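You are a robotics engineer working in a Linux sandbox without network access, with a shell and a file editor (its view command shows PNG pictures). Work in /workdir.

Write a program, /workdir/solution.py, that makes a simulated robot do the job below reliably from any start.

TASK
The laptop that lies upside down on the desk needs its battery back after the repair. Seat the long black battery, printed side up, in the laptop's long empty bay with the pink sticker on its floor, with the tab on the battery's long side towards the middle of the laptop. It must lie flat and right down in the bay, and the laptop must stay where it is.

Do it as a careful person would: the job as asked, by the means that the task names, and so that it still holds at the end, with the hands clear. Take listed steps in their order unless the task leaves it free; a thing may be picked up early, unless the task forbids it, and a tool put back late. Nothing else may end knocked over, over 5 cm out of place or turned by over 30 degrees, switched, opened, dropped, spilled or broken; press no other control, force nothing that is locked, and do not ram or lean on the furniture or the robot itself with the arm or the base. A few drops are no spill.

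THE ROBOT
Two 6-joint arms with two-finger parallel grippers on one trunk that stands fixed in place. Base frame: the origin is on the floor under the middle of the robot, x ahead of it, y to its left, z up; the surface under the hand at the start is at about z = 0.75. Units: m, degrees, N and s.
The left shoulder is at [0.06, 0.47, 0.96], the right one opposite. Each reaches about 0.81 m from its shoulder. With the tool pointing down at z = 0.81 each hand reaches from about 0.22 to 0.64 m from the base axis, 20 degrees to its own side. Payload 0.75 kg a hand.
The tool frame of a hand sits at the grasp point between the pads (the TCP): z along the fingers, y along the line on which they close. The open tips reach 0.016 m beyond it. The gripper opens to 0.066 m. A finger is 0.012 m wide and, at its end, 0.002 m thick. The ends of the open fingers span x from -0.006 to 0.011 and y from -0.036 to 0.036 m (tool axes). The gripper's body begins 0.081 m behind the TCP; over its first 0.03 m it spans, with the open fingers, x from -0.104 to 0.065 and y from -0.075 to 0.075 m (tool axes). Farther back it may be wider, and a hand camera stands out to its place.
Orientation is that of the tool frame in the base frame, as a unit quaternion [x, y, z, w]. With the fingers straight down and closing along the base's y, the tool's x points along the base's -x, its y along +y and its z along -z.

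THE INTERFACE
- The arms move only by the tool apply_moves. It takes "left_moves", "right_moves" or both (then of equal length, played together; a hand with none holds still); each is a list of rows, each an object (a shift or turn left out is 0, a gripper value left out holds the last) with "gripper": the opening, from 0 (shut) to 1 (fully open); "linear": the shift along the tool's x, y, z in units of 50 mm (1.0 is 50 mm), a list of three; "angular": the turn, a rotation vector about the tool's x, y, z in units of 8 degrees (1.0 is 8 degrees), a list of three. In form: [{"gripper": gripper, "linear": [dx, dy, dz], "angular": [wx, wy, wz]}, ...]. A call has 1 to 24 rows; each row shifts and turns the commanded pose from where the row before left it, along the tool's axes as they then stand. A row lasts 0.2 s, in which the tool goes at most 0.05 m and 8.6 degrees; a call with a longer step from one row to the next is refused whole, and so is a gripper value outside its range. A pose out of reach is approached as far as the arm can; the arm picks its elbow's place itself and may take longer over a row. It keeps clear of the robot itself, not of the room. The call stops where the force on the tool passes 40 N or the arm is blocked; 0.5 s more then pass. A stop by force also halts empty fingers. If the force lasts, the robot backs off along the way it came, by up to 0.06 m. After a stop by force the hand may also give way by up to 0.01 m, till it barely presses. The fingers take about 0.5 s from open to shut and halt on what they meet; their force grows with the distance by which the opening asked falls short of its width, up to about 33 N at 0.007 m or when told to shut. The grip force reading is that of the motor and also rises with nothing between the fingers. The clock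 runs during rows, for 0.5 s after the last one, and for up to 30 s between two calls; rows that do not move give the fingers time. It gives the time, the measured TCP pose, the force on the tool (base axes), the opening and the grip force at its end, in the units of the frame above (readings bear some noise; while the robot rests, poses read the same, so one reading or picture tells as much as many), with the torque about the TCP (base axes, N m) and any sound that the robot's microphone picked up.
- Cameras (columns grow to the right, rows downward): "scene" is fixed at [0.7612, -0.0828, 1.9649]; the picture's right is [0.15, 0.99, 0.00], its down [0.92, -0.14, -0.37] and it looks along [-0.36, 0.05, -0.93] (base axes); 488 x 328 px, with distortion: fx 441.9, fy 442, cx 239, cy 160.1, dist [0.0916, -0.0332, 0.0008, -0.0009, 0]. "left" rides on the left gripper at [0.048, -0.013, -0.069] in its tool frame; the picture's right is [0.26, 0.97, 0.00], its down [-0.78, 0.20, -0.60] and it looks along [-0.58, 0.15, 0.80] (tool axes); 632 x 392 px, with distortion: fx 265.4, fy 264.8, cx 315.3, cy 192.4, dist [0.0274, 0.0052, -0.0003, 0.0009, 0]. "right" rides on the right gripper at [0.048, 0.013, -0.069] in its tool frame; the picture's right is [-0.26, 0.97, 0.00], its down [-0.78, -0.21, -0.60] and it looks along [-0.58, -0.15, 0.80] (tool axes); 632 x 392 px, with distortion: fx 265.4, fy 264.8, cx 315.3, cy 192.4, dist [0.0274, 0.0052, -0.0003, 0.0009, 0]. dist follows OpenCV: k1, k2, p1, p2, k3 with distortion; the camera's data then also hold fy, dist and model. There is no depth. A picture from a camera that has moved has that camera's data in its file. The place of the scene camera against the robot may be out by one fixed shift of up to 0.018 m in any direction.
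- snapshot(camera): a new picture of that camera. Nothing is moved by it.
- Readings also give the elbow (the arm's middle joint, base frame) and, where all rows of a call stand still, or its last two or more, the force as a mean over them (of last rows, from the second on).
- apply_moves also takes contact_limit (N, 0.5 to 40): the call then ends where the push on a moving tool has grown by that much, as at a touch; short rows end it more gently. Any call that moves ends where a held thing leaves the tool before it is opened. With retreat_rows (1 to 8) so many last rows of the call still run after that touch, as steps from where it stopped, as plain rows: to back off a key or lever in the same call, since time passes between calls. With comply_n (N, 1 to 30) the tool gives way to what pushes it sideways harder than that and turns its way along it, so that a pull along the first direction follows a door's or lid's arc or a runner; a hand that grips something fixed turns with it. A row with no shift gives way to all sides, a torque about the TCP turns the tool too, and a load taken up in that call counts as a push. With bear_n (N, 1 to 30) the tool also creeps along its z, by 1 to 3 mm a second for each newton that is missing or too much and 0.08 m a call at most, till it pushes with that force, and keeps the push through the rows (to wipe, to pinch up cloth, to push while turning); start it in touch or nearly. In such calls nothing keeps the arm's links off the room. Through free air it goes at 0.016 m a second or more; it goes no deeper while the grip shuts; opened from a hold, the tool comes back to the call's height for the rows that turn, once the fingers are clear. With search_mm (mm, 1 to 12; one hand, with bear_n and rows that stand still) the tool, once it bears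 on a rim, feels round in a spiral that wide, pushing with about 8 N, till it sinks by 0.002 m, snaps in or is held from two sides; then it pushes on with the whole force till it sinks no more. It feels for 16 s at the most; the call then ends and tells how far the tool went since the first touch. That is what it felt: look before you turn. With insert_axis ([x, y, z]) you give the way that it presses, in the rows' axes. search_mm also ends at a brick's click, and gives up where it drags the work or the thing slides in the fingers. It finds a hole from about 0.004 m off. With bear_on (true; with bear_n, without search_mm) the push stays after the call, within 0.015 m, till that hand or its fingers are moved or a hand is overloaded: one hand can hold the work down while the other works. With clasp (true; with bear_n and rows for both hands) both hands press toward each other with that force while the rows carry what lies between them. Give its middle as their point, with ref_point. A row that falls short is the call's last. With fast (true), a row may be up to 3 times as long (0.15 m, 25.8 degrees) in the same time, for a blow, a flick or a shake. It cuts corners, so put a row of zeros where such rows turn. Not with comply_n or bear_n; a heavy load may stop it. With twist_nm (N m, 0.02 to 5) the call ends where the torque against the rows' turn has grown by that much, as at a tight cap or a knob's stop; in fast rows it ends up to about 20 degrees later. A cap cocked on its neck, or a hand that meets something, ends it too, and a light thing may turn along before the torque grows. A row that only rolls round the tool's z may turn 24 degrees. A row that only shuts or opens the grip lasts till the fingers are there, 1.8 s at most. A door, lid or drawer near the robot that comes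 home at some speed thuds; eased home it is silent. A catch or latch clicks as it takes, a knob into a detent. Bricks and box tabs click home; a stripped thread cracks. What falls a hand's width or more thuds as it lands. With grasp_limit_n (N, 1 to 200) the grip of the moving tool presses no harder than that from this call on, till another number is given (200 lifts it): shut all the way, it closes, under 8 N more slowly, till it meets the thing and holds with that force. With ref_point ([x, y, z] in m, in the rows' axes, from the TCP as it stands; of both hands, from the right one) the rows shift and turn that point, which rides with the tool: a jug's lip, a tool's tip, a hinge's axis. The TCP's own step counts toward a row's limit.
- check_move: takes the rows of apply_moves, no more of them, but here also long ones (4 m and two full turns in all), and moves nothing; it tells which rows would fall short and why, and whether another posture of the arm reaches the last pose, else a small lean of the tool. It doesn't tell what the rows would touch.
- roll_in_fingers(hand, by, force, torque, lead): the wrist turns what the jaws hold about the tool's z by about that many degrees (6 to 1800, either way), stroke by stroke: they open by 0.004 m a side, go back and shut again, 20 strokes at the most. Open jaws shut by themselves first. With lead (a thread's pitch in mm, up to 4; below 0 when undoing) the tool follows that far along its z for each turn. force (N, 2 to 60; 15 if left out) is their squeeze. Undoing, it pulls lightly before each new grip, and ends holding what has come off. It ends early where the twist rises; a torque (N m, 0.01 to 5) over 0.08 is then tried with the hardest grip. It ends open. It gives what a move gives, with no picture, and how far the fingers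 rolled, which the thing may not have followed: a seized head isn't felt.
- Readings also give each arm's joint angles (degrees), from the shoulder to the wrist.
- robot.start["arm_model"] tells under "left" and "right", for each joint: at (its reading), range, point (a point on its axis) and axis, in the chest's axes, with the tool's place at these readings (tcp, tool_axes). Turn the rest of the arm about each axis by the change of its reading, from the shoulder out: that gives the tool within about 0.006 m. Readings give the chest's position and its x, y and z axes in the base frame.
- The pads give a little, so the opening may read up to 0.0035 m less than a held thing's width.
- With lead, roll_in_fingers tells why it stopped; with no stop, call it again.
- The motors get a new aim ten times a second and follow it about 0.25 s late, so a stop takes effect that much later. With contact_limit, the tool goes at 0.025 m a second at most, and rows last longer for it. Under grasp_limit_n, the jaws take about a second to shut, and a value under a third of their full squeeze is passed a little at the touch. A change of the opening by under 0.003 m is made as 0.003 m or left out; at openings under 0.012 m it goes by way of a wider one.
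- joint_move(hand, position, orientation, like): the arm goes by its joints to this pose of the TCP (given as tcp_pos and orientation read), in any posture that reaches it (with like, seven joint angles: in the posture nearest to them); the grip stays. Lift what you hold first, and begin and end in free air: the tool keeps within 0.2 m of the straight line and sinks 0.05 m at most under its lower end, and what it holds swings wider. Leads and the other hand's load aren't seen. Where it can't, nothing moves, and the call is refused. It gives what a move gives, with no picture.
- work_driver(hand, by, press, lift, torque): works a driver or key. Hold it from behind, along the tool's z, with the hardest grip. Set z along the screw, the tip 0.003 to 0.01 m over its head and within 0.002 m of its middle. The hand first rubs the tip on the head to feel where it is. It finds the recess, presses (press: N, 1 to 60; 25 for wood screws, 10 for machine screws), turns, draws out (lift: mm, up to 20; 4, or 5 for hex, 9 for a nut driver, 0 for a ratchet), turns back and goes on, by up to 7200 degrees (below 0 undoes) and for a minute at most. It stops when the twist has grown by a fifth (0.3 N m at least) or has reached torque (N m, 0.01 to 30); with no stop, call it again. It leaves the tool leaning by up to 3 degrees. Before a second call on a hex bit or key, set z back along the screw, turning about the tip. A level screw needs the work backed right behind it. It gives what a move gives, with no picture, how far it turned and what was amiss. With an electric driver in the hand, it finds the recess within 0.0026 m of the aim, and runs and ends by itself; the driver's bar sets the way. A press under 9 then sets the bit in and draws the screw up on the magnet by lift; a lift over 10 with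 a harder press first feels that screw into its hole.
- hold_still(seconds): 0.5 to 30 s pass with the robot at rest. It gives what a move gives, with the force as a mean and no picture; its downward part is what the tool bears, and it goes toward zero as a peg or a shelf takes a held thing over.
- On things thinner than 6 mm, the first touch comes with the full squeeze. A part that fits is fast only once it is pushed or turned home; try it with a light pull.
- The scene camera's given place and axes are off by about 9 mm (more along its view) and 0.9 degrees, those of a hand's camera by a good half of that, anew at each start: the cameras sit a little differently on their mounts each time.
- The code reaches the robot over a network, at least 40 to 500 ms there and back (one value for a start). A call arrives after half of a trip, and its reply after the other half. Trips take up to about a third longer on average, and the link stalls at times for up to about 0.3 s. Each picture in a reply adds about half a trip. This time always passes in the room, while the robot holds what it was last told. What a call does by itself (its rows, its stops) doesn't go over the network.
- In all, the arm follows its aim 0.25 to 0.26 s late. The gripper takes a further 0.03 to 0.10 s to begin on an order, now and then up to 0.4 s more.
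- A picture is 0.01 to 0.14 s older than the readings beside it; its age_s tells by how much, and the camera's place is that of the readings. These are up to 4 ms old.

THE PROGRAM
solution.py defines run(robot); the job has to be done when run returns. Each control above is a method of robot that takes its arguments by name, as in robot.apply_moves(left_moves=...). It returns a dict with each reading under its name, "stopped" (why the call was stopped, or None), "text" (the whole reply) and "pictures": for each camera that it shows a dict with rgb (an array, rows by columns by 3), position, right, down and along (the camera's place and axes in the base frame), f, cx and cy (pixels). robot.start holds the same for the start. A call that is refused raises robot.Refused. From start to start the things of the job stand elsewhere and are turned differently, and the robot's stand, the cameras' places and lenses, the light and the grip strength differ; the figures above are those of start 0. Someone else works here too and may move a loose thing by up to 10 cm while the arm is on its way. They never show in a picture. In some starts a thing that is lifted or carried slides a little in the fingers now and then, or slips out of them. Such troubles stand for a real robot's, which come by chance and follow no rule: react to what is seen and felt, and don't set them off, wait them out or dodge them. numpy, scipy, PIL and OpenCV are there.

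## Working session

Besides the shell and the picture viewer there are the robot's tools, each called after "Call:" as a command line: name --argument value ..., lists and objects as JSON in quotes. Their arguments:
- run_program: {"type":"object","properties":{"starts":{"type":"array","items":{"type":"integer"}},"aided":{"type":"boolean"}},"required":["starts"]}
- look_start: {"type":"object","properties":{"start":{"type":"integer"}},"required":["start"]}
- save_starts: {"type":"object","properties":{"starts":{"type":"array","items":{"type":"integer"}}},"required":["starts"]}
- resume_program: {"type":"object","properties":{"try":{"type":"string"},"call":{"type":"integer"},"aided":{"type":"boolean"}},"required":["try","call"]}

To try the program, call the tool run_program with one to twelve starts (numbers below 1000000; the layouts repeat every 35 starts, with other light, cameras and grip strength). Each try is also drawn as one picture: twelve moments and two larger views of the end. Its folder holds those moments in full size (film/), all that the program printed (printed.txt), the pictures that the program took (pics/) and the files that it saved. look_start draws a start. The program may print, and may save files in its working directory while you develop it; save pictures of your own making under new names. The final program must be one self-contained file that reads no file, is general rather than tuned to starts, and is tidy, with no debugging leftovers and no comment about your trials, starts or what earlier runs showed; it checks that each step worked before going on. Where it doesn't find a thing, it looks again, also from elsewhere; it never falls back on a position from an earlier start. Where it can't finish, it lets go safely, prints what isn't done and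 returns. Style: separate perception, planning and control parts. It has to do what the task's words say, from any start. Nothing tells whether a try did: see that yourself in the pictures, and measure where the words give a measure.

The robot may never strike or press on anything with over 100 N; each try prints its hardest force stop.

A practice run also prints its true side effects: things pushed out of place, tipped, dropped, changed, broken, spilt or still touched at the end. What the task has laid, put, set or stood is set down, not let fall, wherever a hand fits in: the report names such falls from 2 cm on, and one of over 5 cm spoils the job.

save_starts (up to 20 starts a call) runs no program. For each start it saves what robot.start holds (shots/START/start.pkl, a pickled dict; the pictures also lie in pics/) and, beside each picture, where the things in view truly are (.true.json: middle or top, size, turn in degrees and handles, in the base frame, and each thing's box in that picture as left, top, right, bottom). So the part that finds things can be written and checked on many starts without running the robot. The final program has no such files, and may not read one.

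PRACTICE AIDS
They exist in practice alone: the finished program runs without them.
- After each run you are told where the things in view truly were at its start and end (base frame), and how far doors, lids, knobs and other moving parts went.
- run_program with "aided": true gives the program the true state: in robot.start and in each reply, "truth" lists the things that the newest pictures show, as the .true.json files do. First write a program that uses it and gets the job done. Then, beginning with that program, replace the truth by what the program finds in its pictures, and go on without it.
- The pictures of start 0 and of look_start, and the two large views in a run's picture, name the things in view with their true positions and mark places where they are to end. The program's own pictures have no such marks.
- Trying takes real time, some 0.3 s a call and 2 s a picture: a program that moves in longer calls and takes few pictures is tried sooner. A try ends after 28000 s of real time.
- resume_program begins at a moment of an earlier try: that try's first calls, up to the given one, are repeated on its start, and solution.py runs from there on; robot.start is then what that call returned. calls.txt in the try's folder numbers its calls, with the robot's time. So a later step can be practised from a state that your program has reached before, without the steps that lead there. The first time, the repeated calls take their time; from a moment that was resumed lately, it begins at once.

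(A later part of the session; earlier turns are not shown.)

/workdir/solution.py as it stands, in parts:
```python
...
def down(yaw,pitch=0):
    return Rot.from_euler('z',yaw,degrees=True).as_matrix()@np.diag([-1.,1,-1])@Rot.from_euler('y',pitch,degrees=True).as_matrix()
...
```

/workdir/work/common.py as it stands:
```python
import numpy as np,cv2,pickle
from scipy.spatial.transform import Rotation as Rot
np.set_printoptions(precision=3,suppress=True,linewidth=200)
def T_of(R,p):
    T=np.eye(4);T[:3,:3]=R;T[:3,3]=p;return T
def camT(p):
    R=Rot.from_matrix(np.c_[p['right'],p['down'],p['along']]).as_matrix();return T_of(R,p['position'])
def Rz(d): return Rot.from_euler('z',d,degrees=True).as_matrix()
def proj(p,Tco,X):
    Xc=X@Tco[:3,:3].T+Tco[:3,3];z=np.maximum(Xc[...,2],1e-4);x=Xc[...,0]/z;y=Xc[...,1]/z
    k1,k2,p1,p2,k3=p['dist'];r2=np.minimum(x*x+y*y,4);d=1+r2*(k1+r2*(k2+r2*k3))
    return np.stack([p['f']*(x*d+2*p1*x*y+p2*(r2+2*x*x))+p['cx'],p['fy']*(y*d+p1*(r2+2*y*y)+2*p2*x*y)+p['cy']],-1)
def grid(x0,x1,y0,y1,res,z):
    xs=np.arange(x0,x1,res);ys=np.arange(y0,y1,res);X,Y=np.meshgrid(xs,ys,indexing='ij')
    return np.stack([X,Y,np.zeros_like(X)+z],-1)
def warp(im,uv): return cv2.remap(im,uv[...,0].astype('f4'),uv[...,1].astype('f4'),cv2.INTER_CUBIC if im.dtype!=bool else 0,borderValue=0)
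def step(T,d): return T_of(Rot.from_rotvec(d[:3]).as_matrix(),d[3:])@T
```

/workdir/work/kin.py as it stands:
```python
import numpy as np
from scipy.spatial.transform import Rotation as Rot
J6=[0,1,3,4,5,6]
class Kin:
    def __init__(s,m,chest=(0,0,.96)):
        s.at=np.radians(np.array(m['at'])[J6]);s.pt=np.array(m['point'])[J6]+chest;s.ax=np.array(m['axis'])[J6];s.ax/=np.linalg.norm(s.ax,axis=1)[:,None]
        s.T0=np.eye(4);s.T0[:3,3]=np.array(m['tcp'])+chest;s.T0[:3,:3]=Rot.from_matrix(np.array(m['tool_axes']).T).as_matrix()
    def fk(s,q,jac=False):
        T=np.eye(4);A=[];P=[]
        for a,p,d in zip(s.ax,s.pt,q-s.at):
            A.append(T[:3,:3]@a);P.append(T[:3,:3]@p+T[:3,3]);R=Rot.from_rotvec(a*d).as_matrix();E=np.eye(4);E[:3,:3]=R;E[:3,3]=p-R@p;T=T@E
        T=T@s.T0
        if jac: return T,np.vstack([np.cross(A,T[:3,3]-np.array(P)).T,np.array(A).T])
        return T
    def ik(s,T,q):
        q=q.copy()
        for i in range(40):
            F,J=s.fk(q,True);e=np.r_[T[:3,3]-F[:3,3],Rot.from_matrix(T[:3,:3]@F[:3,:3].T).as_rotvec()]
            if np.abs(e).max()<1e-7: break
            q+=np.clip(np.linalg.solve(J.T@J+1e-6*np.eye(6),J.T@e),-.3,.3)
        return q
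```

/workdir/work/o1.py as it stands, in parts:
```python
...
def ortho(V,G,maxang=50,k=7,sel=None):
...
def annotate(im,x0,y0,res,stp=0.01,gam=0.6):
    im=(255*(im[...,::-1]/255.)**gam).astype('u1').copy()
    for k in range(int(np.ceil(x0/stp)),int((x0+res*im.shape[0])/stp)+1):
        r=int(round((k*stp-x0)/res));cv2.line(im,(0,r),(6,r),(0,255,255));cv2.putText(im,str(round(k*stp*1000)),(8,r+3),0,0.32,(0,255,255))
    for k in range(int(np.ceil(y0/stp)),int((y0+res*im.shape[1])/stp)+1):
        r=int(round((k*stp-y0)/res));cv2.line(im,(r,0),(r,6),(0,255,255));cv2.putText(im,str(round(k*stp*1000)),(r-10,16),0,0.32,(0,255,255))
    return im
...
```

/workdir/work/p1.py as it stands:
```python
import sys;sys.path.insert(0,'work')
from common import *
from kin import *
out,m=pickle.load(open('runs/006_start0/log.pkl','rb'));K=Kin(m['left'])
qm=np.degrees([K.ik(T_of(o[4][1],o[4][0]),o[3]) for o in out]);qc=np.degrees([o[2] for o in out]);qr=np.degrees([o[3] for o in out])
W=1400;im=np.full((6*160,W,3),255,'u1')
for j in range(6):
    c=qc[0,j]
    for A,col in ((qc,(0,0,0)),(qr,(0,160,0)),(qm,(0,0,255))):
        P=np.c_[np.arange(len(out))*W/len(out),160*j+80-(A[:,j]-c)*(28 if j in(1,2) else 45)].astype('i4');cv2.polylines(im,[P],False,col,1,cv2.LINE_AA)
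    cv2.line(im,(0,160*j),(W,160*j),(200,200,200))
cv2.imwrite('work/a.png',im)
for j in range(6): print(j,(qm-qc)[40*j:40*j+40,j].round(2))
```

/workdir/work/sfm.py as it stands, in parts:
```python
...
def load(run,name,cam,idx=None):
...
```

View /workdir/work/a.png

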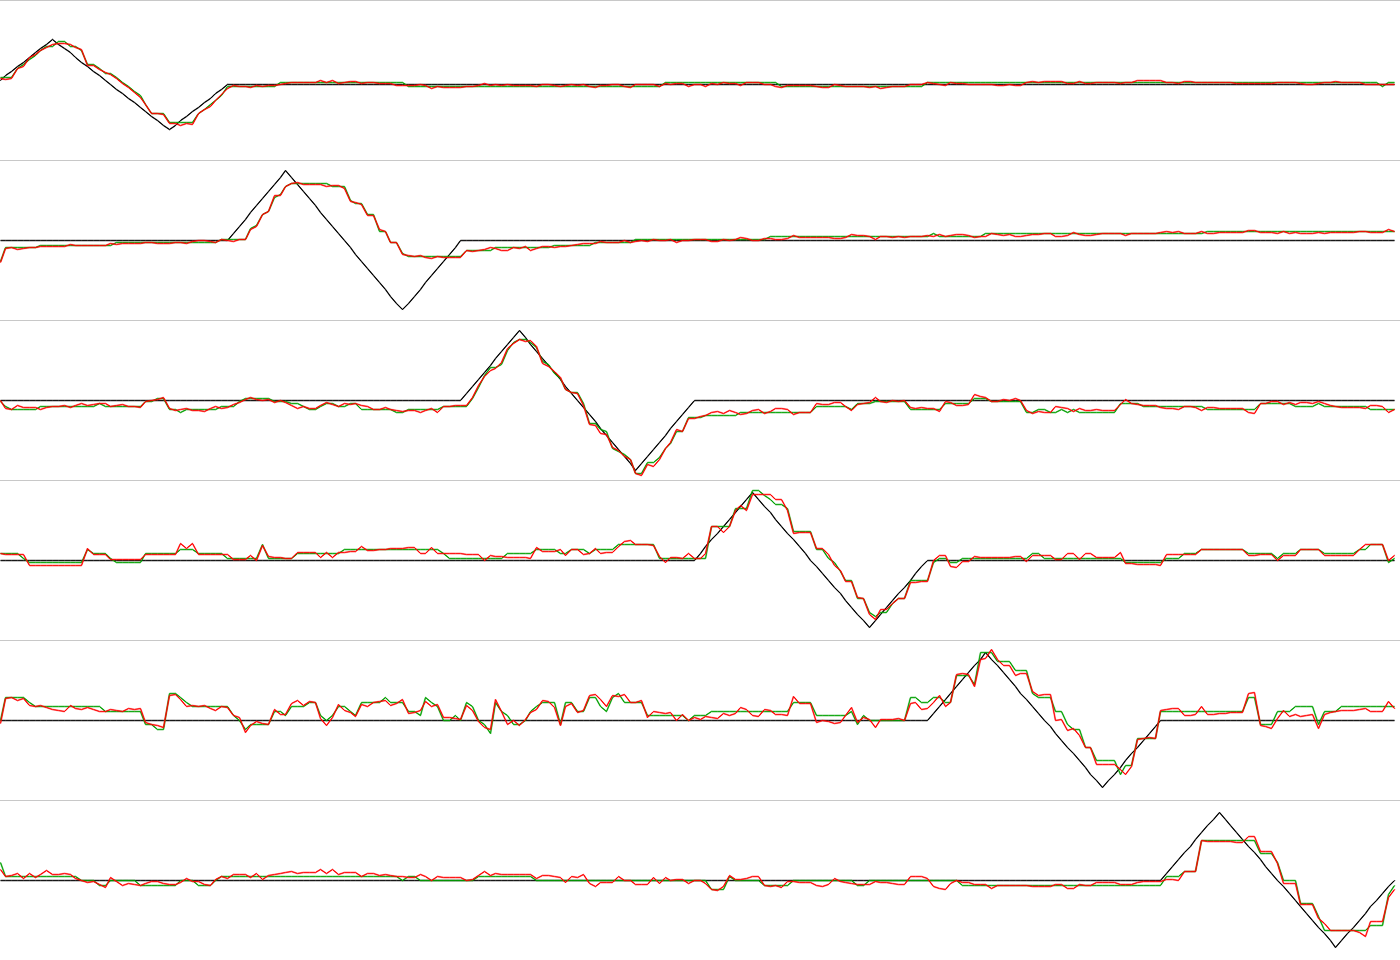

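```bash
cd /workdir; cat >> work/p1.py <<'E'
print()
E=np.array([np.r_[(o[4][0]-K.fk(o[2])[:3,3])*1000,np.degrees(Rot.from_matrix(o[4][1]@K.fk(o[2])[:3,:3].T).as_rotvec())] for o in out])
r=np.array([.37,-.342]);r/=np.linalg.norm(r);t=np.array([-r[1],r[0]])
np.set_printoptions(precision=1,linewidth=250)
for a,b in ((0,40),(200,240)):
    print('rad',E[a:b,:2]@r);print('tan',E[a:b,:2]@t);print('z',E[a:b,2]);print('pitch',E[a:b,3:5]@t)
E
python3 work/p1.py | tail -9
```

```text
rad [ 1.5  0.2  0.4 -0.1  0.2  0.7  0.7  0.9  0.8  0.7  0.7  0.6  0.4  0.3  0.2  0.3  0.2  0.2  0.2  0.5  0.4  0.4  0.5  0.6  0.6  0.7  0.6  0.5  0.4 -0.1 -0.   0.3  0.6  0.8  0.9  1.   0.7  0.5  0.5  0.4]
tan [-0.7  0.3  1.1  0.1  0.5  0.4  0.7  0.8  1.1  1.3  0.3 -0.6 -1.4 -1.5 -2.  -1.  -1.4 -1.6 -2.  -2.  -2.  -2.1 -2.  -2.1 -1.9 -1.8 -1.  -1.8 -2.4 -1.5 -0.6 -0.3  0.6  1.4  0.8  1.   1.2  0.9  0.7  0.4]
z [7.2 4.  4.  4.  4.  3.8 3.6 3.6 3.4 3.2 3.1 3.  2.9 2.6 2.5 2.6 2.5 2.2 2.2 2.2 2.2 2.  2.3 2.2 2.3 1.2 1.  0.9 0.8 2.5 2.6 2.5 2.4 2.3 2.1 2.2 2.  1.9 1.5 1.4]
pitch [-0.9 -0.1 -0.1 -0.1 -0.1 -0.2 -0.2 -0.2 -0.2 -0.2 -0.2 -0.2 -0.1 -0.1 -0.1 -0.1 -0.1 -0.1 -0.1 -0.1 -0.1 -0.1 -0.1 -0.1 -0.1 -0.2 -0.2 -0.2 -0.2  0.1  0.1  0.  -0.1 -0.1 -0.1 -0.1 -0.1 -0.1  0.   0. ]
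rad [ 0.3  0.3  0.3  0.5  0.5  0.5  0.4  0.5  0.5  0.6  0.6  0.6  0.7  0.7 -0.2 -0.1  0.8  0.8  0.6 -0.2 -0.3 -0.2 -0.  -0.2 -0.2 -0.2  0.6 -0.1  0.   0.1  0.2  0.2  0.2  0.2  0.2  0.   0.   0.1  0.3  0.4]
tan [-0.7 -0.7 -0.7 -0.9 -0.9 -0.9 -1.2 -1.2 -1.2 -1.1 -1.1 -1.1 -1.  -1.  -0.6 -0.6 -0.5 -0.5 -0.5 -0.3 -0.7 -0.7 -0.7 -0.9 -0.8 -0.8 -1.1 -0.8 -0.8 -0.9 -0.8 -0.8 -0.8 -1.1 -1.1 -1.2 -1.2 -1.1 -0.  -0.3]
z [-1.1 -1.  -1.  -1.  -1.  -0.9 -0.9 -0.9 -0.9 -0.9 -0.9 -0.8 -0.8 -0.8 -0.7 -0.6 -1.7 -1.8 -1.9 -1.9 -1.8 -1.7 -1.6 -1.6 -1.6 -1.5 -2.  -1.5 -1.4 -1.3 -1.2 -1.2 -1.2 -1.2 -1.1 -1.3 -1.3 -1.3 -1.1 -1.1]
pitch [0.2 0.2 0.2 0.1 0.1 0.1 0.2 0.1 0.1 0.1 0.1 0.1 0.1 0.1 0.5 0.5 0.  0.  0.  0.2 0.3 0.2 0.2 0.2 0.2 0.2 0.  0.2 0.2 0.2 0.2 0.2 0.2 0.2 0.2 0.2 0.2 0.2 0.3 0.2]
```

```bash
cd /workdir
cat > work/o3.py <<'E'
import sys,warnings;sys.path.insert(0,'work');warnings.simplefilter('ignore')
from common import *
from o1 import *
V=pickle.load(open('work/lap3.pkl','rb'))[0]
G=grid(.018,.132,-.095,.075,.000125,0);G[(G[...,0]>.0385)&(G[...,1]>-.0155)&(G[...,1]<.0585),2]=-.0016
im=np.vstack([ortho(V,G[i:i+228]) for i in range(0,len(G),228)])
cv2.imwrite('work/a.png',annotate(im,.018,-.095,.000125,stp=.005,gam=.8))
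E
python3 work/o3.py
```

```text
(no output)
```

View /workdir/work/a.png

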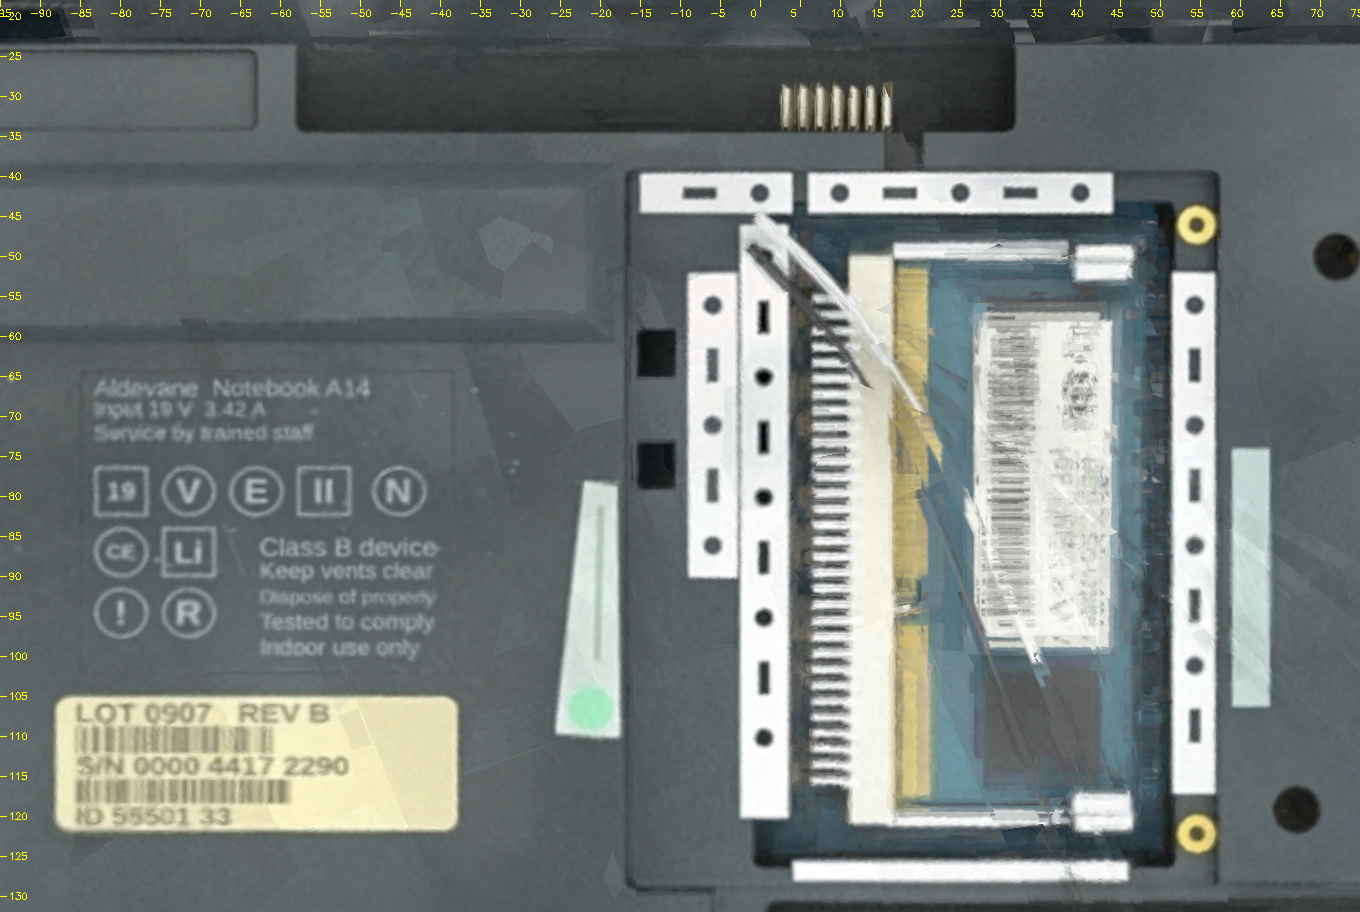

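```bash
cd /workdir; cat > work/b4.py <<'E'
import sys,warnings;sys.path.insert(0,'work');warnings.simplefilter('ignore')
from common import *
from o1 import *
from scipy.ndimage import gaussian_filter1d
V=pickle.load(open('work/bat3.pkl','rb'))
def hough(axis,rng,along,zs):
    xs=np.arange(*rng,.0001);out=np.zeros((len(zs),len(xs)))
    for v in V:
        g=cv2.cvtColor(v['p']['rgb'],cv2.COLOR_RGB2GRAY).astype('f4')
        for i,z in enumerate(zs):
            A,B=np.meshgrid(xs,np.linspace(*along,30));G=np.stack([A,B,A*0+z] if axis==0 else [B,A,A*0+z],-1)
            uv=proj(v['p'],v['T'],G);m=(warp(v['mask'],uv)>250).all(1)
            if m.sum()<8: continue
            pr=np.log(warp(g,uv)[m].mean(0)+10);d=np.abs(gaussian_filter1d(pr,1.5,order=1));out[i]+=np.sqrt(d)
    im=cv2.resize(cv2.applyColorMap(np.uint8(255*(out-out.min())/np.ptp(out)),cv2.COLORMAP_INFERNO),None,fx=2,fy=8,interpolation=cv2.INTER_LINEAR)
    from scipy.ndimage import maximum_filter
    pk=np.argwhere((out==maximum_filter(out,(7,9)))&(out>np.percentile(out,90)));print(axis,[(round(xs[j]*1e3,1),round(zs[i]*1e3,1),round(out[i,j],1)) for i,j in pk])
    return im
zs=np.arange(.003,-.021,-.0004)
ims=[hough(0,(-.03,-.01),(-.05,.025),zs),hough(0,(.014,.04),(-.05,.025),zs),hough(1,(.094,.112),(-.016,.016),zs),hough(1,(-.112,-.094),(-.016,.016),zs)]
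cv2.imwrite('work/a.png',np.hstack(ims))
V=pickle.load(open('work/lap3.pkl','rb'))[0]
G=grid(-.03,.03,-.115,.115,.00016,-.0149);G2=grid(-.035,.06,.085,.215,.0002,0)
cv2.imwrite('work/b.png',np.vstack([annotate(ortho(V,G),-.03,-.115,.00016,gam=.7),np.pad(annotate(ortho(V,G2),-.035,.085,.0002),((0,0),(0,G.shape[1]-G2.shape[1]),(0,0)))]))
E
python3 work/b4.py | sed 's/np.float64//g'
```

```text
0 [((-11.8), (0.2), (5.7)), ((-16.0), (-0.2), (4.0)), ((-21.7), (-1.0), (8.1)), ((-10.4), (-2.2), (3.6)), ((-22.5), (-2.6), (5.8)), ((-10.8), (-4.6), (3.5)), ((-11.8), (-5.0), (3.4)), ((-23.2), (-6.2), (4.3)), ((-10.3), (-8.6), (3.3)), ((-22.7), (-11.0), (4.3)), ((-22.3), (-14.2), (3.6)), ((-20.0), (-14.2), (3.7)), ((-12.1), (-15.8), (3.4)), ((-21.9), (-16.2), (3.4)), ((-19.6), (-16.6), (3.6)), ((-12.0), (-19.8), (3.6)), ((-19.3), (-20.6), (3.5))]
0 [((16.0), (-0.2), (4.4)), ((19.6), (-0.2), (4.0)), ((21.6), (-1.0), (7.8)), ((22.7), (-3.4), (6.9)), ((33.3), (-4.6), (8.3)), ((20.2), (-7.4), (3.6)), ((15.9), (-11.8), (3.4)), ((23.0), (-13.0), (4.0)), ((16.4), (-13.4), (3.4)), ((16.5), (-15.8), (3.2)), ((23.3), (-16.2), (3.5)), ((23.4), (-17.8), (3.6)), ((22.3), (-19.4), (3.4)), ((19.9), (-19.8), (3.3))]
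1 [((101.3), (0.2), (2.3)), ((103.6), (-1.0), (2.3)), ((106.4), (-3.0), (1.1)), ((107.6), (-3.8), (1.1)), ((105.4), (-4.6), (1.4)), ((109.8), (-5.0), (1.0)), ((104.5), (-6.2), (1.2)), ((109.0), (-7.0), (1.0)), ((107.5), (-9.4), (1.2)), ((109.6), (-12.6), (1.0)), ((111.4), (-15.4), (1.0)), ((110.2), (-19.8), (1.0))]
1 [((-101.2), (0.6), (2.7)), ((-103.6), (-1.0), (2.2)), ((-106.6), (-6.6), (1.6)), ((-105.7), (-6.6), (1.6)), ((-107.8), (-10.2), (1.6)), ((-110.0), (-10.6), (1.3)), ((-109.7), (-15.4), (1.2))]
```

View /workdir/work/b.png

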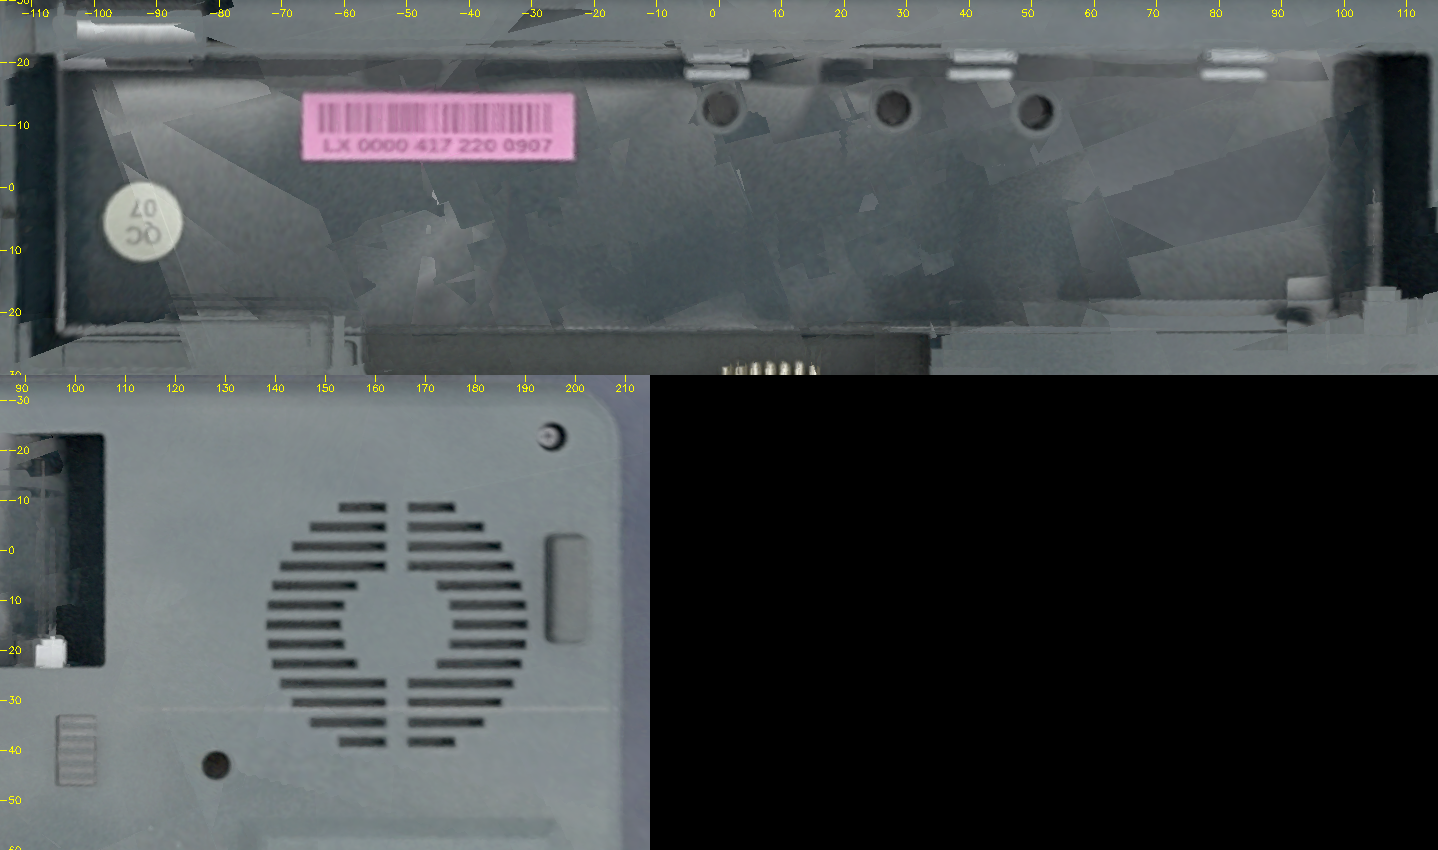

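```bash
cd /workdir
cat > work/f1.py <<'E'
import sys;sys.path.insert(0,'work')
from common import *
L=pickle.load(open('runs/005_start25/log.pkl','rb'))
ims=[]
for i in (70,71,73,74,65,69):
    m,r=L[i];c=list(r['pictures'])[0];print(m[c+'_grip_width'])
    ims.append((255*(r['pictures'][c]['rgb'][...,::-1]/255.)**.55).astype('u1'))
cv2.imwrite('work/a.png',np.vstack([np.hstack(ims[i:i+2]) for i in (0,2,4)]))
for s in range(4):
    d=pickle.load(open(f'shots/{s}/start.pkl','rb'))
    for c in ('left','right'):
        Tt=T_of(Rot.from_quat(d[c+'_orientation']).as_matrix(),d[c+'_tcp_pos']);X=np.linalg.inv(Tt)@camT(d['pictures'][c]);print(s,c,X[:3,3]*1000,X[:3,2],X[:3,0],d['pictures'][c]['cx'],d['pictures'][c]['dist'])
E
python3 work/f1.py
```

```text
0.0661
0.0528
0.0199
0.0
0.0661
0.0
0 left [ 47.214 -13.148 -68.925] [-0.578  0.153  0.801] [ 0.255  0.967 -0.001] 315.3 [ 0.027  0.005 -0.     0.001  0.   ]
0 right [ 46.069  12.663 -70.001] [-0.577 -0.155  0.802] [-0.258  0.966  0.001] 315.3 [ 0.027  0.005 -0.     0.001  0.   ]
1 left [ 47.329 -12.9   -69.255] [-0.575  0.155  0.803] [ 0.258  0.966 -0.002] 315.3 [ 0.027  0.005 -0.     0.001  0.   ]
1 right [ 46.659  13.061 -69.791] [-0.577 -0.152  0.803] [-0.255  0.967  0.   ] 315.3 [ 0.027  0.005 -0.     0.001  0.   ]
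2 left [ 48.427 -12.706 -68.945] [-0.577  0.152  0.802] [0.256 0.967 0.   ] 315.3 [ 0.027  0.005 -0.     0.001  0.   ]
2 right [ 49.161  12.058 -70.059] [-0.575 -0.153  0.804] [-0.256  0.967  0.001] 315.3 [ 0.027  0.005 -0.     0.001  0.   ]
3 left [ 47.716 -12.245 -69.315] [-0.576  0.154  0.802] [ 0.255  0.967 -0.003] 315.3 [ 0.027  0.005 -0.     0.001  0.   ]
3 right [ 48.303  14.032 -69.829] [-0.577 -0.152  0.802] [-0.256  0.967 -0.001] 315.3 [ 0.027  0.005 -0.     0.001  0.   ]
```

View /workdir/work/a.png

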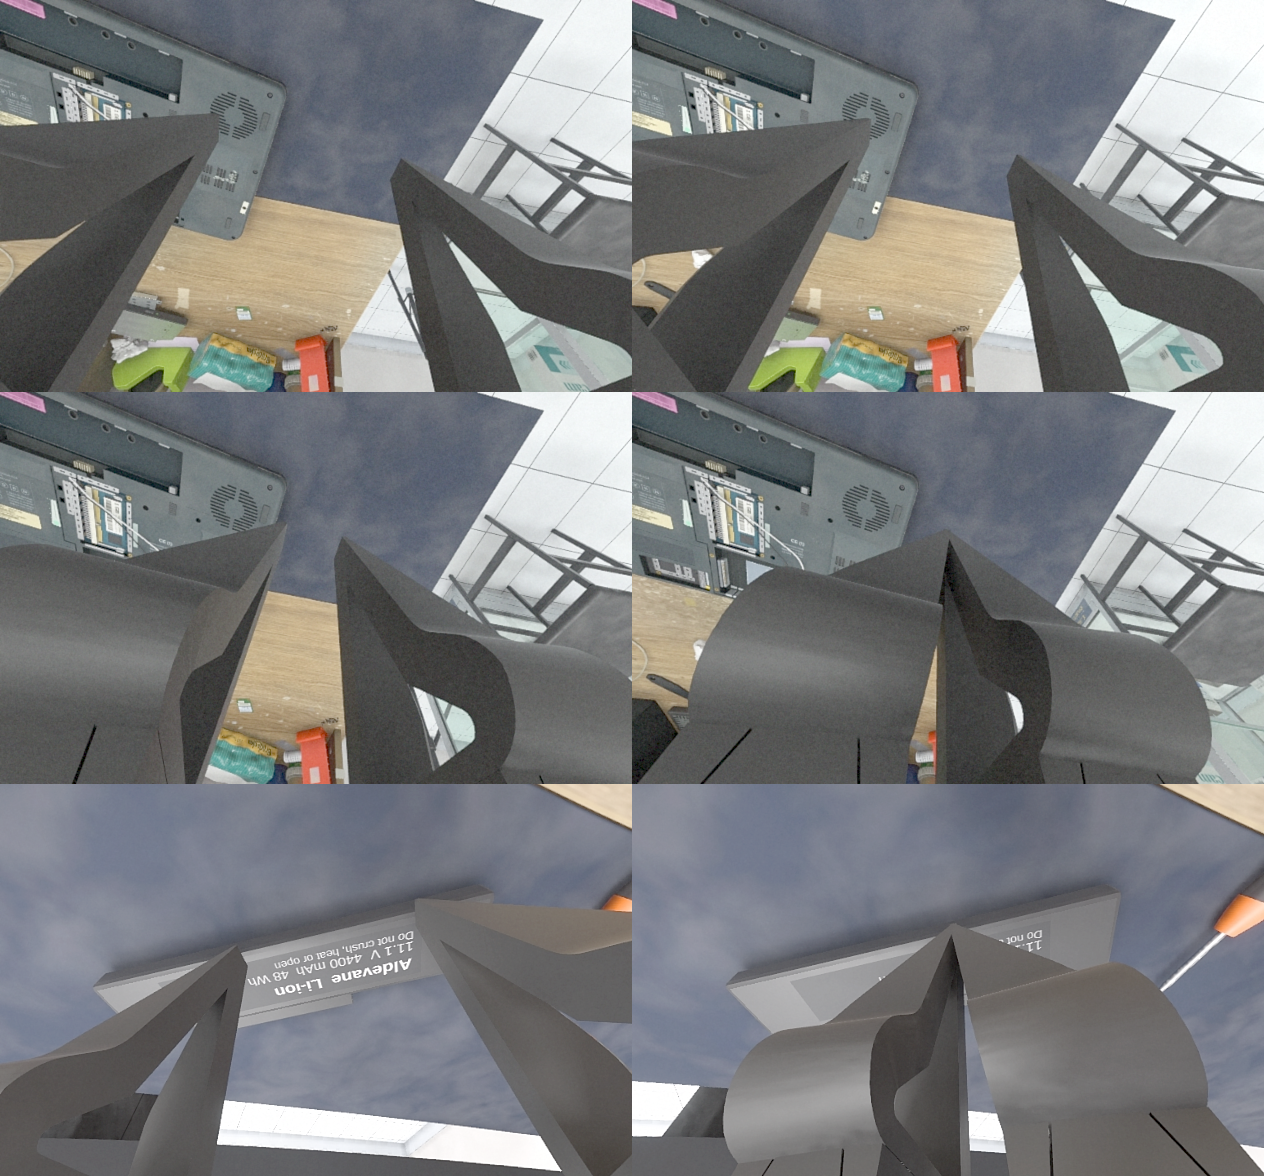

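```bash
cd /workdir; cat > work/f2.py <<'E'
import sys;sys.path.insert(0,'work')
from common import *
from scipy.optimize import least_squares
from scipy.ndimage import map_coordinates,gaussian_filter1d
D=[]
for s in range(35):
    d=pickle.load(open(f'shots/{s}/start.pkl','rb'))
    for c in ('left','right'):
        Tt=T_of(Rot.from_quat(d[c+'_orientation']).as_matrix(),d[c+'_tcp_pos']);p=d['pictures'][c]
        D.append(dict(p=p,T0=np.linalg.inv(camT(p))@Tt,w=d[c+'_grip_width'],s=s,c=c,d=np.zeros(6)))
# model: N,F,B,G with y measured outwards from pad plane
M=np.array([[5.5,0,16],[-5.5,0,16],[14,14,-16],[-11,0,-20]])/1000
def pts(M,w):
    A=[];B=[]
    for sg in (1,-1):
        Q=(M+[0,w/2,0])*[1,sg,1]
        for a,b,n in ((0,2,14),(0,1,5),(1,3,14)):
            t=(np.arange(n)+.7)/(n+.4);A.append(Q[a]+t[:,None]*(Q[b]-Q[a]));B.append(np.tile(Q[b]-Q[a],(n,1)))
    return np.vstack(A),np.vstack(B)
def Tv(v,d): return v['T0']@np.linalg.inv(T_of(np.eye(3),d[3:])) if False else T_of(Rot.from_rotvec(d[:3]).as_matrix(),[0,0,0])@v['T0']@T_of(np.eye(3),-d[3:])
def normals(v,T,P,Dd):
    u=proj(v['p'],T,P);t=proj(v['p'],T,P+Dd*.01)-u;t/=np.linalg.norm(t,axis=1)[:,None];return u,np.c_[-t[:,1],t[:,0]]
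def back(v,uv,y):
    T=np.linalg.inv(v['T0']);p=v['p'];x=cv2.undistortPoints(np.array([[uv]],float),np.array([[p['f'],0,p['cx']],[0,p['fy'],p['cy']],[0,0,1]]),p['dist'])[0,0]
    r=T[:3,:3]@np.r_[x,1];return T[:3,3]+r*(y-T[1,3])/r[1]
def tri(v,ua,ub):
    f=lambda X:np.r_[proj(v['p'],v['T0'],X*[1,-1,1])-ua,proj(v['p'],v['T0'],X)-ub];return least_squares(f,[0,.033,0.01]).x
v=D[0];print(tri(v,(234,113),(404,158))*1e3,tri(v,(232,133),(396,178))*1e3)
def lineinit(v,segL,segR,z):
    def f(X):
        out=[]
        for sg,(a,b) in ((-1,segL),(1,segR)):
            a=np.array(a,float);t=np.array(b)-a;n=np.array([-t[1],t[0]])/np.linalg.norm(t);out.append(n@(proj(v['p'],v['T0'],np.r_[X[0],X[1]*sg,z])-a))
        return out
    return np.r_[least_squares(f,[0,.033]).x,z]
B=lineinit(v,((234,113),(0,127)),((404,158),(540,233)),-.016);G=lineinit(v,((232,133),(95,385)),((396,178),(440,390)),-.02);print(B*1e3,G*1e3)
M=np.array([tri(v,(234,113),(404,158)),tri(v,(232,133),(396,178)),B,G])-[0,.033,0]
for v in D:
    f=cv2.GaussianBlur(np.log(v['p']['rgb'].astype('f4')+12),(0,0),1.0);v['f']=f
    gx=cv2.Sobel(f,5,1,0)/8;gy=cv2.Sobel(f,5,0,1)/8;m=(gx*gx+gy*gy).sum(2)+.04**2
    v['S']=np.dstack([(gx*gx).sum(2)/m,(gx*gy).sum(2)/m,(gy*gy).sum(2)/m])
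def coarse(v,M):
    P,Dd=pts(M,v['w']);u,n=normals(v,v['T0'],P,Dd);W=np.c_[n[:,0]**2,2*n[:,0]*n[:,1],n[:,1]**2]*1.5-[.5,0,.5];best=np.zeros(3)
    for sig,r,st in ((2.5,.01,.001),(1,.0015,.0003)):
        S=cv2.GaussianBlur(v['S'],(0,0),sig);a=np.arange(-r,r+1e-9,st);O=best+np.stack(np.meshgrid(a,a,a),-1).reshape(-1,3)
        sc=(warp(S,proj(v['p'],v['T0'],P[None]-O[:,None]))*W).sum((1,2));best=O[sc.argmax()]
    return best,sc.max()/len(P)
for rnd in range(3):
    obs=[]
    for v in D:
        if rnd<2: v['d']=np.zeros(6);v['d'][3:],v['sc']=coarse(v,M);v['co']=v['d'][3:].copy()
        P,Dd=pts(M,v['w']);u,n=normals(v,Tv(v,v['d']),P,Dd);o=np.arange(-4,4.01,.1)
        pr=warp(v['f'],u[:,None]+o[None,:,None]*n[:,None]);g=np.linalg.norm(gaussian_filter1d(pr,3,axis=1,order=1),axis=2)*10
        k=g.argmax(1);obs.append((u+o[k][:,None]*n,n,(g.max(1)>.04)*(k>3)*(k<77)))
    def unpack(x):
        M2=M.copy();M2[:2]=x[:6].reshape(2,3);M2[2:,:2]=x[6:10].reshape(2,2);return M2
    def f(x):
        M2=unpack(x);R=[]
        for i,(v,(u,n,w)) in enumerate(zip(D,obs)):
            d=x[10+6*i:16+6*i];R+=[((proj(v['p'],Tv(v,d),pts(M2,v['w'])[0])-u)*n).sum(1)*w/.3,d/np.r_[[.006]*3,[.003]*3]*.5]
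        R.append([(M2[0,2]-M2[1,2])/.0001]);return np.concatenate(R)
    from scipy.sparse import lil_matrix
    x0=np.r_[M[:2].ravel(),M[2:,:2].ravel(),np.concatenate([v['d'] for v in D])];sp=lil_matrix((len(f(x0)),len(x0)));sp[:,:10]=1
    for i in range(len(D)): sp[i*72:i*72+72,10+6*i:16+6*i]=1
    r=least_squares(f,x0,jac_sparsity=sp,loss='soft_l1',x_scale=.001,max_nfev=60);M=unpack(r.x);dd=r.x[10:].reshape(-1,6)
    for v,d in zip(D,dd): v['d']=d
    print(M.ravel()*1e3,np.median(np.abs(r.fun))*.3,'mean',dd.mean(0)*1e3,'sd',dd.std(0)*1e3,'max',np.abs(dd).max(0)*1e3)
tip=(M[0]+M[1])/2*[1,0,1]
e=np.array([ (Tv(v,v['d'])@np.r_[tip,1]-Tv(v,np.r_[0,0,0,v['co']])@np.r_[tip,1])[:3] for v in D])*1e3;print(e.std(0),np.abs(e).max(0),np.sort([v['sc'] for v in D])[:6])
ims=[]
for v in D[:6]:
    im=(255*(v['p']['rgb'][...,::-1]/255.)**.55).astype('u1')
    for q in proj(v['p'],Tv(v,v['d']),pts(M,v['w'])[0]): cv2.circle(im,tuple(np.round(q).astype(int)),1,(0,0,255),-1)
    ims.append(im[90:300,100:540])
cv2.imwrite('work/a.png',np.vstack([np.hstack(ims[i:i+3]) for i in (0,3)]))
E
time python3 work/f2.py
```

```text
[ 8.703 31.343 18.592] [ 1.516 31.192 16.794]
[  8.672  69.227 -16.   ] [-16.331  37.123 -20.   ]
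[  1.936   5.443  34.728  -9.333   5.205  33.086  12.519  26.768 -16.    -28.115  10.403 -20.   ] 0.25758389647593094 mean [-0.545 -0.985  1.115 -0.081  0.179  4.017] sd [9.208 9.941 6.463 4.794 3.892 5.621] max [41.406 33.056 15.735 12.857 13.032 13.607]
[  2.067   5.647  33.867  -9.128   5.029  32.274  13.326  23.817 -16.    -26.631   9.63  -20.   ] 0.22729155952069358 mean [-0.418 -0.27   0.373 -0.153  0.188  2.948] sd [6.772 7.526 6.603 4.535 3.76  5.773] max [20.713 25.027 15.325 10.668 11.792 13.26 ]
[  3.807   4.169  29.193  -7.011   3.599  27.864  14.112  20.351 -16.    -22.988   7.777 -20.   ] 0.22272866217358014 mean [-0.358 -0.379  0.581 -0.215  0.168  2.212] sd [6.979 7.709 7.068 4.39  3.454 5.588] max [18.571 25.102 18.983 10.596 11.108 12.409]
[0.527 0.434 0.844] [1.105 1.798 3.018] [0.411 0.511 0.551 0.568 0.572 0.61 ]
real	0m38.845s
user	0m38.147s
sys	0m1.774s
```

View /workdir/work/a.png

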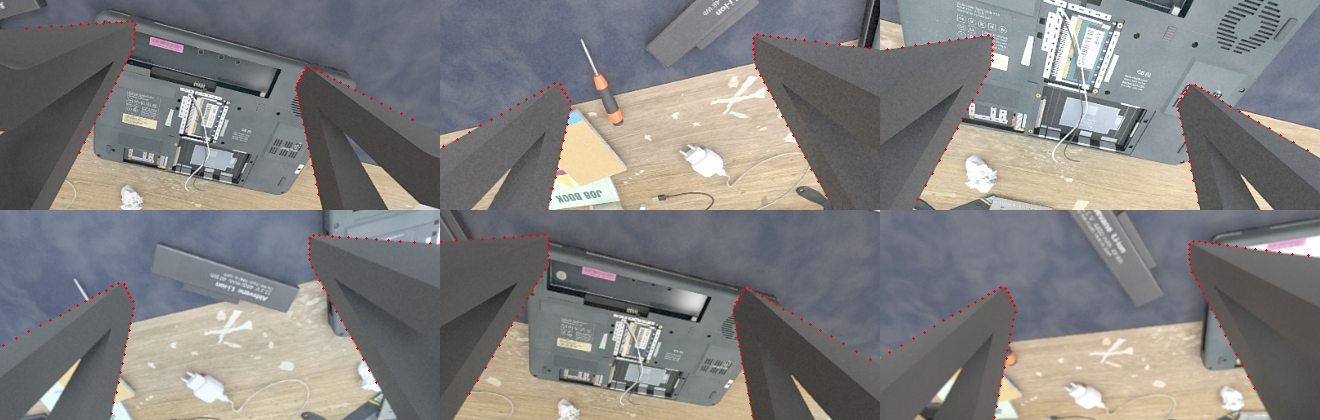

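```bash
cd /workdir; python3 - <<'E'
s=open('work/f2.py').read()
s=s.replace("# model:","""L=pickle.load(open('runs/005_start25/log.pkl','rb'))
for i in (66,67,68,71,72,73):
    m,r=L[i];c=list(r['pictures'])[0];j=50+(c=='right');D.append(dict(p=r['pictures'][c],T0=D[j]['T0'],w=m[c+'_grip_width'],s=25,c=c,d=np.zeros(6),share=j))
# model:""")
s=s.replace("for v in D:\n    f=cv2","M=np.array([[6,0.5,17],[-5,0.5,17],[14.1,20,-16],[-21,2,-20]])/1e3\nM0=np.array([[3.807,37.169,29.193],[-7.011,36.599,27.864],[14.112,53.351,-16],[-22.988,40.777,-20]])/1e3;C=np.array([.048,0,-.0712]);M=np.array([.048,0,-.069])+(M0-C)*.9-[0,.033,0]\nfor v in D:\n    f=cv2")
s=s.replace("if rnd<2: v['d']","if 'share' in v: v['d']=D[v['share']]['d'];v['co']=D[v['share']]['co'];v['sc']=1\n        elif rnd<2: v['d']")
s=s.replace("r,st in ((2.5,.01,.001)","r,st in ((2.5,.014,.001)")
s=s.replace("d=x[10+6*i:16+6*i];R+=[","j=v.get('share',i);d=x[10+6*j:16+6*j];R+=[")
s=s.replace("*w/.3,d/","*w/.3*(3 if v['s']==25 else 1),x[10+6*i:16+6*i]/")
s=s.replace("(g.max(1)>.04)*(k>3)*(k<77)","(g.max(1)>.04)*(k>3)*(k<77)*((v['w']>.04)|((np.arange(66)%33<4)|((np.arange(66)%33>13)&(np.arange(66)%33<21))))")
s=s.replace("(M2[0,2]-M2[1,2])/.0001","(M2[0,2]-M2[1,2])/.001")
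a=s.index("    r=least_squares(f,x0,jac");b=s.index("M=unpack(r.x)")
s=s[:a]+"""    class r: x=x0
    for it in range(12):
        r.fun=f(r.x);J=np.zeros((len(r.fun),len(x0)))
        for k in range(10): x=r.x.copy();x[k]+=1e-6;J[:,k]=(f(x)-r.fun)/1e-6
        for k in range(6):
            x=r.x.copy();x[10+k::6]+=1e-6;df=(f(x)-r.fun)/1e-6
            for i,v in enumerate(D): J[72*i:72*i+66,10+6*v.get('share',i)+k]=df[72*i:72*i+66];J[72*i+66:72*i+72,10+6*i+k]=df[72*i+66:72*i+72]
        w=1/(1+(r.fun/3)**2);r.x=r.x-np.linalg.solve(J.T@(J*w[:,None]),J.T@(w*r.fun))
    """+s[b:].replace("for v in D])*1e3","for v in D[:70]])*1e3")
s=s.replace("for rnd in range(3)","for rnd in range(4)").replace("rnd<2","rnd<3")
open('work/f3.py','w').write(s+"\nprint(dd[[0,1,50,51]]*1e3)\n")
E
time python3 work/f3.py
```

```text
[ 8.703 31.343 18.592] [ 1.516 31.192 16.794]
[  8.672  69.227 -16.   ] [-16.331  37.123 -20.   ]
[  8.557   0.399  17.188  -1.284  -0.104  15.882  16.014  15.962 -19.32  -15.19    3.795 -22.92 ] 0.22314601770333412 mean [ 0.424 -1.038  0.619 -0.014  0.119  0.141] sd [6.841 7.479 5.66  4.06  2.777 5.121] max [18.246 20.281 12.08  11.495  8.92  13.967]
[  8.497   0.403  16.738  -1.329  -0.091  15.473  16.083  15.29  -19.32  -14.849   3.655 -22.92 ] 0.226245442948592 mean [ 0.765 -0.694  0.62  -0.019  0.144 -0.248] sd [6.559 7.425 5.846 4.028 2.772 5.122] max [18.989 18.927 17.122 10.969  9.262 13.447]
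[  8.458   0.431  16.641  -1.373  -0.067  15.333  16.053  15.179 -19.32  -14.721   3.621 -22.92 ] 0.22561046361596626 mean [ 0.514 -1.003  0.948 -0.025  0.108 -0.473] sd [6.185 7.66  5.615 4.007 2.761 5.115] max [18.239 25.167 16.377 10.874  8.815 13.183]
[  8.566   0.38   17.174  -1.284  -0.092  15.999  16.078  15.97  -19.32  -15.34    3.889 -22.92 ] 0.2323217777189397 mean [ 0.795 -0.753  0.865 -0.019  0.131  0.206] sd [6.584 8.759 5.793 4.092 2.826 5.11 ] max [19.629 20.082 18.208 11.347  9.585 14.038]
[0.243 0.201 0.337] [0.663 0.686 0.827] [0.576 0.594 0.598 0.646 0.649 0.65 ]
[[ -4.172 -12.817   4.889   0.368  -2.354  -6.884]
 [ -2.264   7.679   2.298   1.271   0.522   7.872]
 [  2.297  -3.175  -1.249  -0.665   1.744  -2.074]
 [  7.797   8.789 -12.31    0.552  -3.052  -2.437]]
real	0m38.872s
user	0m44.024s
sys	0m3.952s
```

```bash
cd /workdir
mkdir -p src; cat > work/label.py <<'E'
import sys,warnings;sys.path.insert(0,'work');warnings.simplefilter('ignore')
from common import *
from o1 import *
V=pickle.load(open('work/bat3.pkl','rb'))
c=.0008;n=8;rows,cols=32,116
X=.0128-(np.arange(rows*n)+.5)*c/n;Y=.0672-(np.arange(cols*n)+.5)*c/n
A,B=np.meshgrid(X,Y,indexing='ij');G=np.stack([A,B,A*0],-1)
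S=[];W=[]
for v in V:
    uv=proj(v['p'],v['T'],G);C=np.linalg.inv(v['T'])[:3,3];d=C-G;r=np.linalg.norm(d,axis=-1);zc=(G@v['T'][:3,:3].T+v['T'][:3,3])[...,2]
    m=warp(v['mask'],uv)>250
    if m.mean()<.3: continue
    g=warp(cv2.cvtColor(v['p']['rgb'],cv2.COLOR_RGB2GRAY).astype('f4'),uv)
    bg=cv2.blur(cv2.medianBlur(np.uint8(np.clip(cv2.erode(np.where(m,g,255).astype('f4'),np.ones((21,21))),0,255)),31).astype('f4'),(31,31))+3
    S.append((g-bg)/(np.percentile(g[m],99.5)-bg));W.append(m*((d[...,2]/r)/zc)**4)
S=np.array(S);W=np.array(W);im=(S*W).sum(0)/W.sum(0)
im=cv2.resize(im.astype('f4'),(cols,rows),interpolation=cv2.INTER_AREA);im=np.clip((im-.06)/.9,0,1)
ch=' .:-=+*#%@';L=[''.join(ch[int(round(x*9))] for x in r).rstrip() for r in im]
open('work/label.txt','w').write('\n'.join(L)+'\n');print('\n'.join(L))
E
python3 work/label.py
```

```text
             ..     ..                                                     .      ..
      =+-   :%=     =%:                                           .+-     =#:     *#.
     :%%#   :%=     =%:                                           :%=     ..      ..
     =%+%:  :%= .=*=+%: .=*+: -+.  =+..+*+:  +--++:  .+*=.        :%=     :+.     =+. .=**-  -+:+*-
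    .#*.%+  :%= +%**%%: *%+*%:=%- .%*.#%=##..%#*+%* .##=#*        :%=     =%:    .*%..#%*#@= +@#*%%:
    :%- *#. :%=.##. *%::%+.:%+.%* -%-.-:.=%-.##. *#.=%- -%-       :%=     =%:  .  *%.=@= .##.+@- =@=
    +%*+#%: :%=.%*  =%:-%%%%%* *#.*#..+##%%-.#*  +%.+%###%=       :%=     =%:-%%*.*%.+%-  *%.+%: -@=
   .#%###%+ :%=.%*  +%::%+:::. -%-#+ -%+.=%-.#*  +%.=%-:::.       :%=     =%::++=.*%.+@-  #%.+%: -@=
   -%=   *%.:%= #%-:#%:.%#.:*- .##%: =%=:#%=.#*  +%.-%+.=*:       :%*----.=%:     *%.-%*:-%* +%: -@=
   +%:   =%-:%= -%%#*%- -#%%*.  +%#  .#%#=#%-#*  +#. =%%%+        :%%%%%%:=%:     *#. =%%%*: +%: -%=
          .  .   ... .   ...     .     .. .. .    .   ...          ......  .      ..   .:.   ..   .





   :=    =:      -=    .=    =        .=    =: .=+=  -++:              --  .=            -: .=+=.   =.  =.  =:+
  :=+.  ==-     -=+     +.  :+        +*   :*- =-.=-.+.:+    ..:..:.  .++  .=.:.        :*- =- =-   +: :#: .+:+::.
    +.   :-      .+     -=  =:       --+  .=-- +. :=--  =.   +=-*-=+  ---: .*=-+       .==- =- =-   -= -== -=.*==*
    +.   --      .+     .+ .+       :=.+  =:-- +. .+--  =:   +. +. +. +..= .+. +.      =.-- :*+*.   :+ =:+.+:.+. +.
    +.   --      .+      =:--       +::*:-=:==.+. :=--  =:   +. +  +.:*++*..+. +.     -=.==.+: -=    +-= =-+..+. +.
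    +.   --      .+      .++.      .==+*=-==*+:+: --:= .+.   +. +  +.=:..-=.+  +.     -==**:+. :=    =*- -+= .+  +.
  -+#+-.+**+.-- =+#+:     +=          .+.   -- :+++. +++-    +. +  +:+   .+:=  =.        -- -+=+:    :#: .#- .+  +.
  ..... ....    ....                   .        ..    ..     .  .  . .    .               .  .:.      .   .   .  .

  =++=.                .                 :-       =.           .
  =. -= -=-   --=..==::+.  :=-.--:. :.-=::==-     ===: -=: -=-.+-   --:.--   --: ---..==..---
  =.  +:- =.  +.:-=:.+:-   =.:.+.-: =:=.::= +.    =:.=--.+.:.=.=.  --.=:+.  --.=.+.--=::=-=.=
  =. .+-: -:  = :-=. =:-  .=  .= -: =.=+-:- =.    =..==+==.==+:=.  -: =:=   =. =:= :=+==--: =
  =:.=-:- =.  = :-=: +:-   = ::= :- +.. +:- =..   =..=-- ::= =:=.  -: =:=   --.=.+.--=...-- =
  -==:  -=-   - .:.==: =.  :=-.: .=--.==-.: : =.  :. : -=- ==----   -=:.:    ==:.+==.:==.:: :
                                              .                                 .=
```

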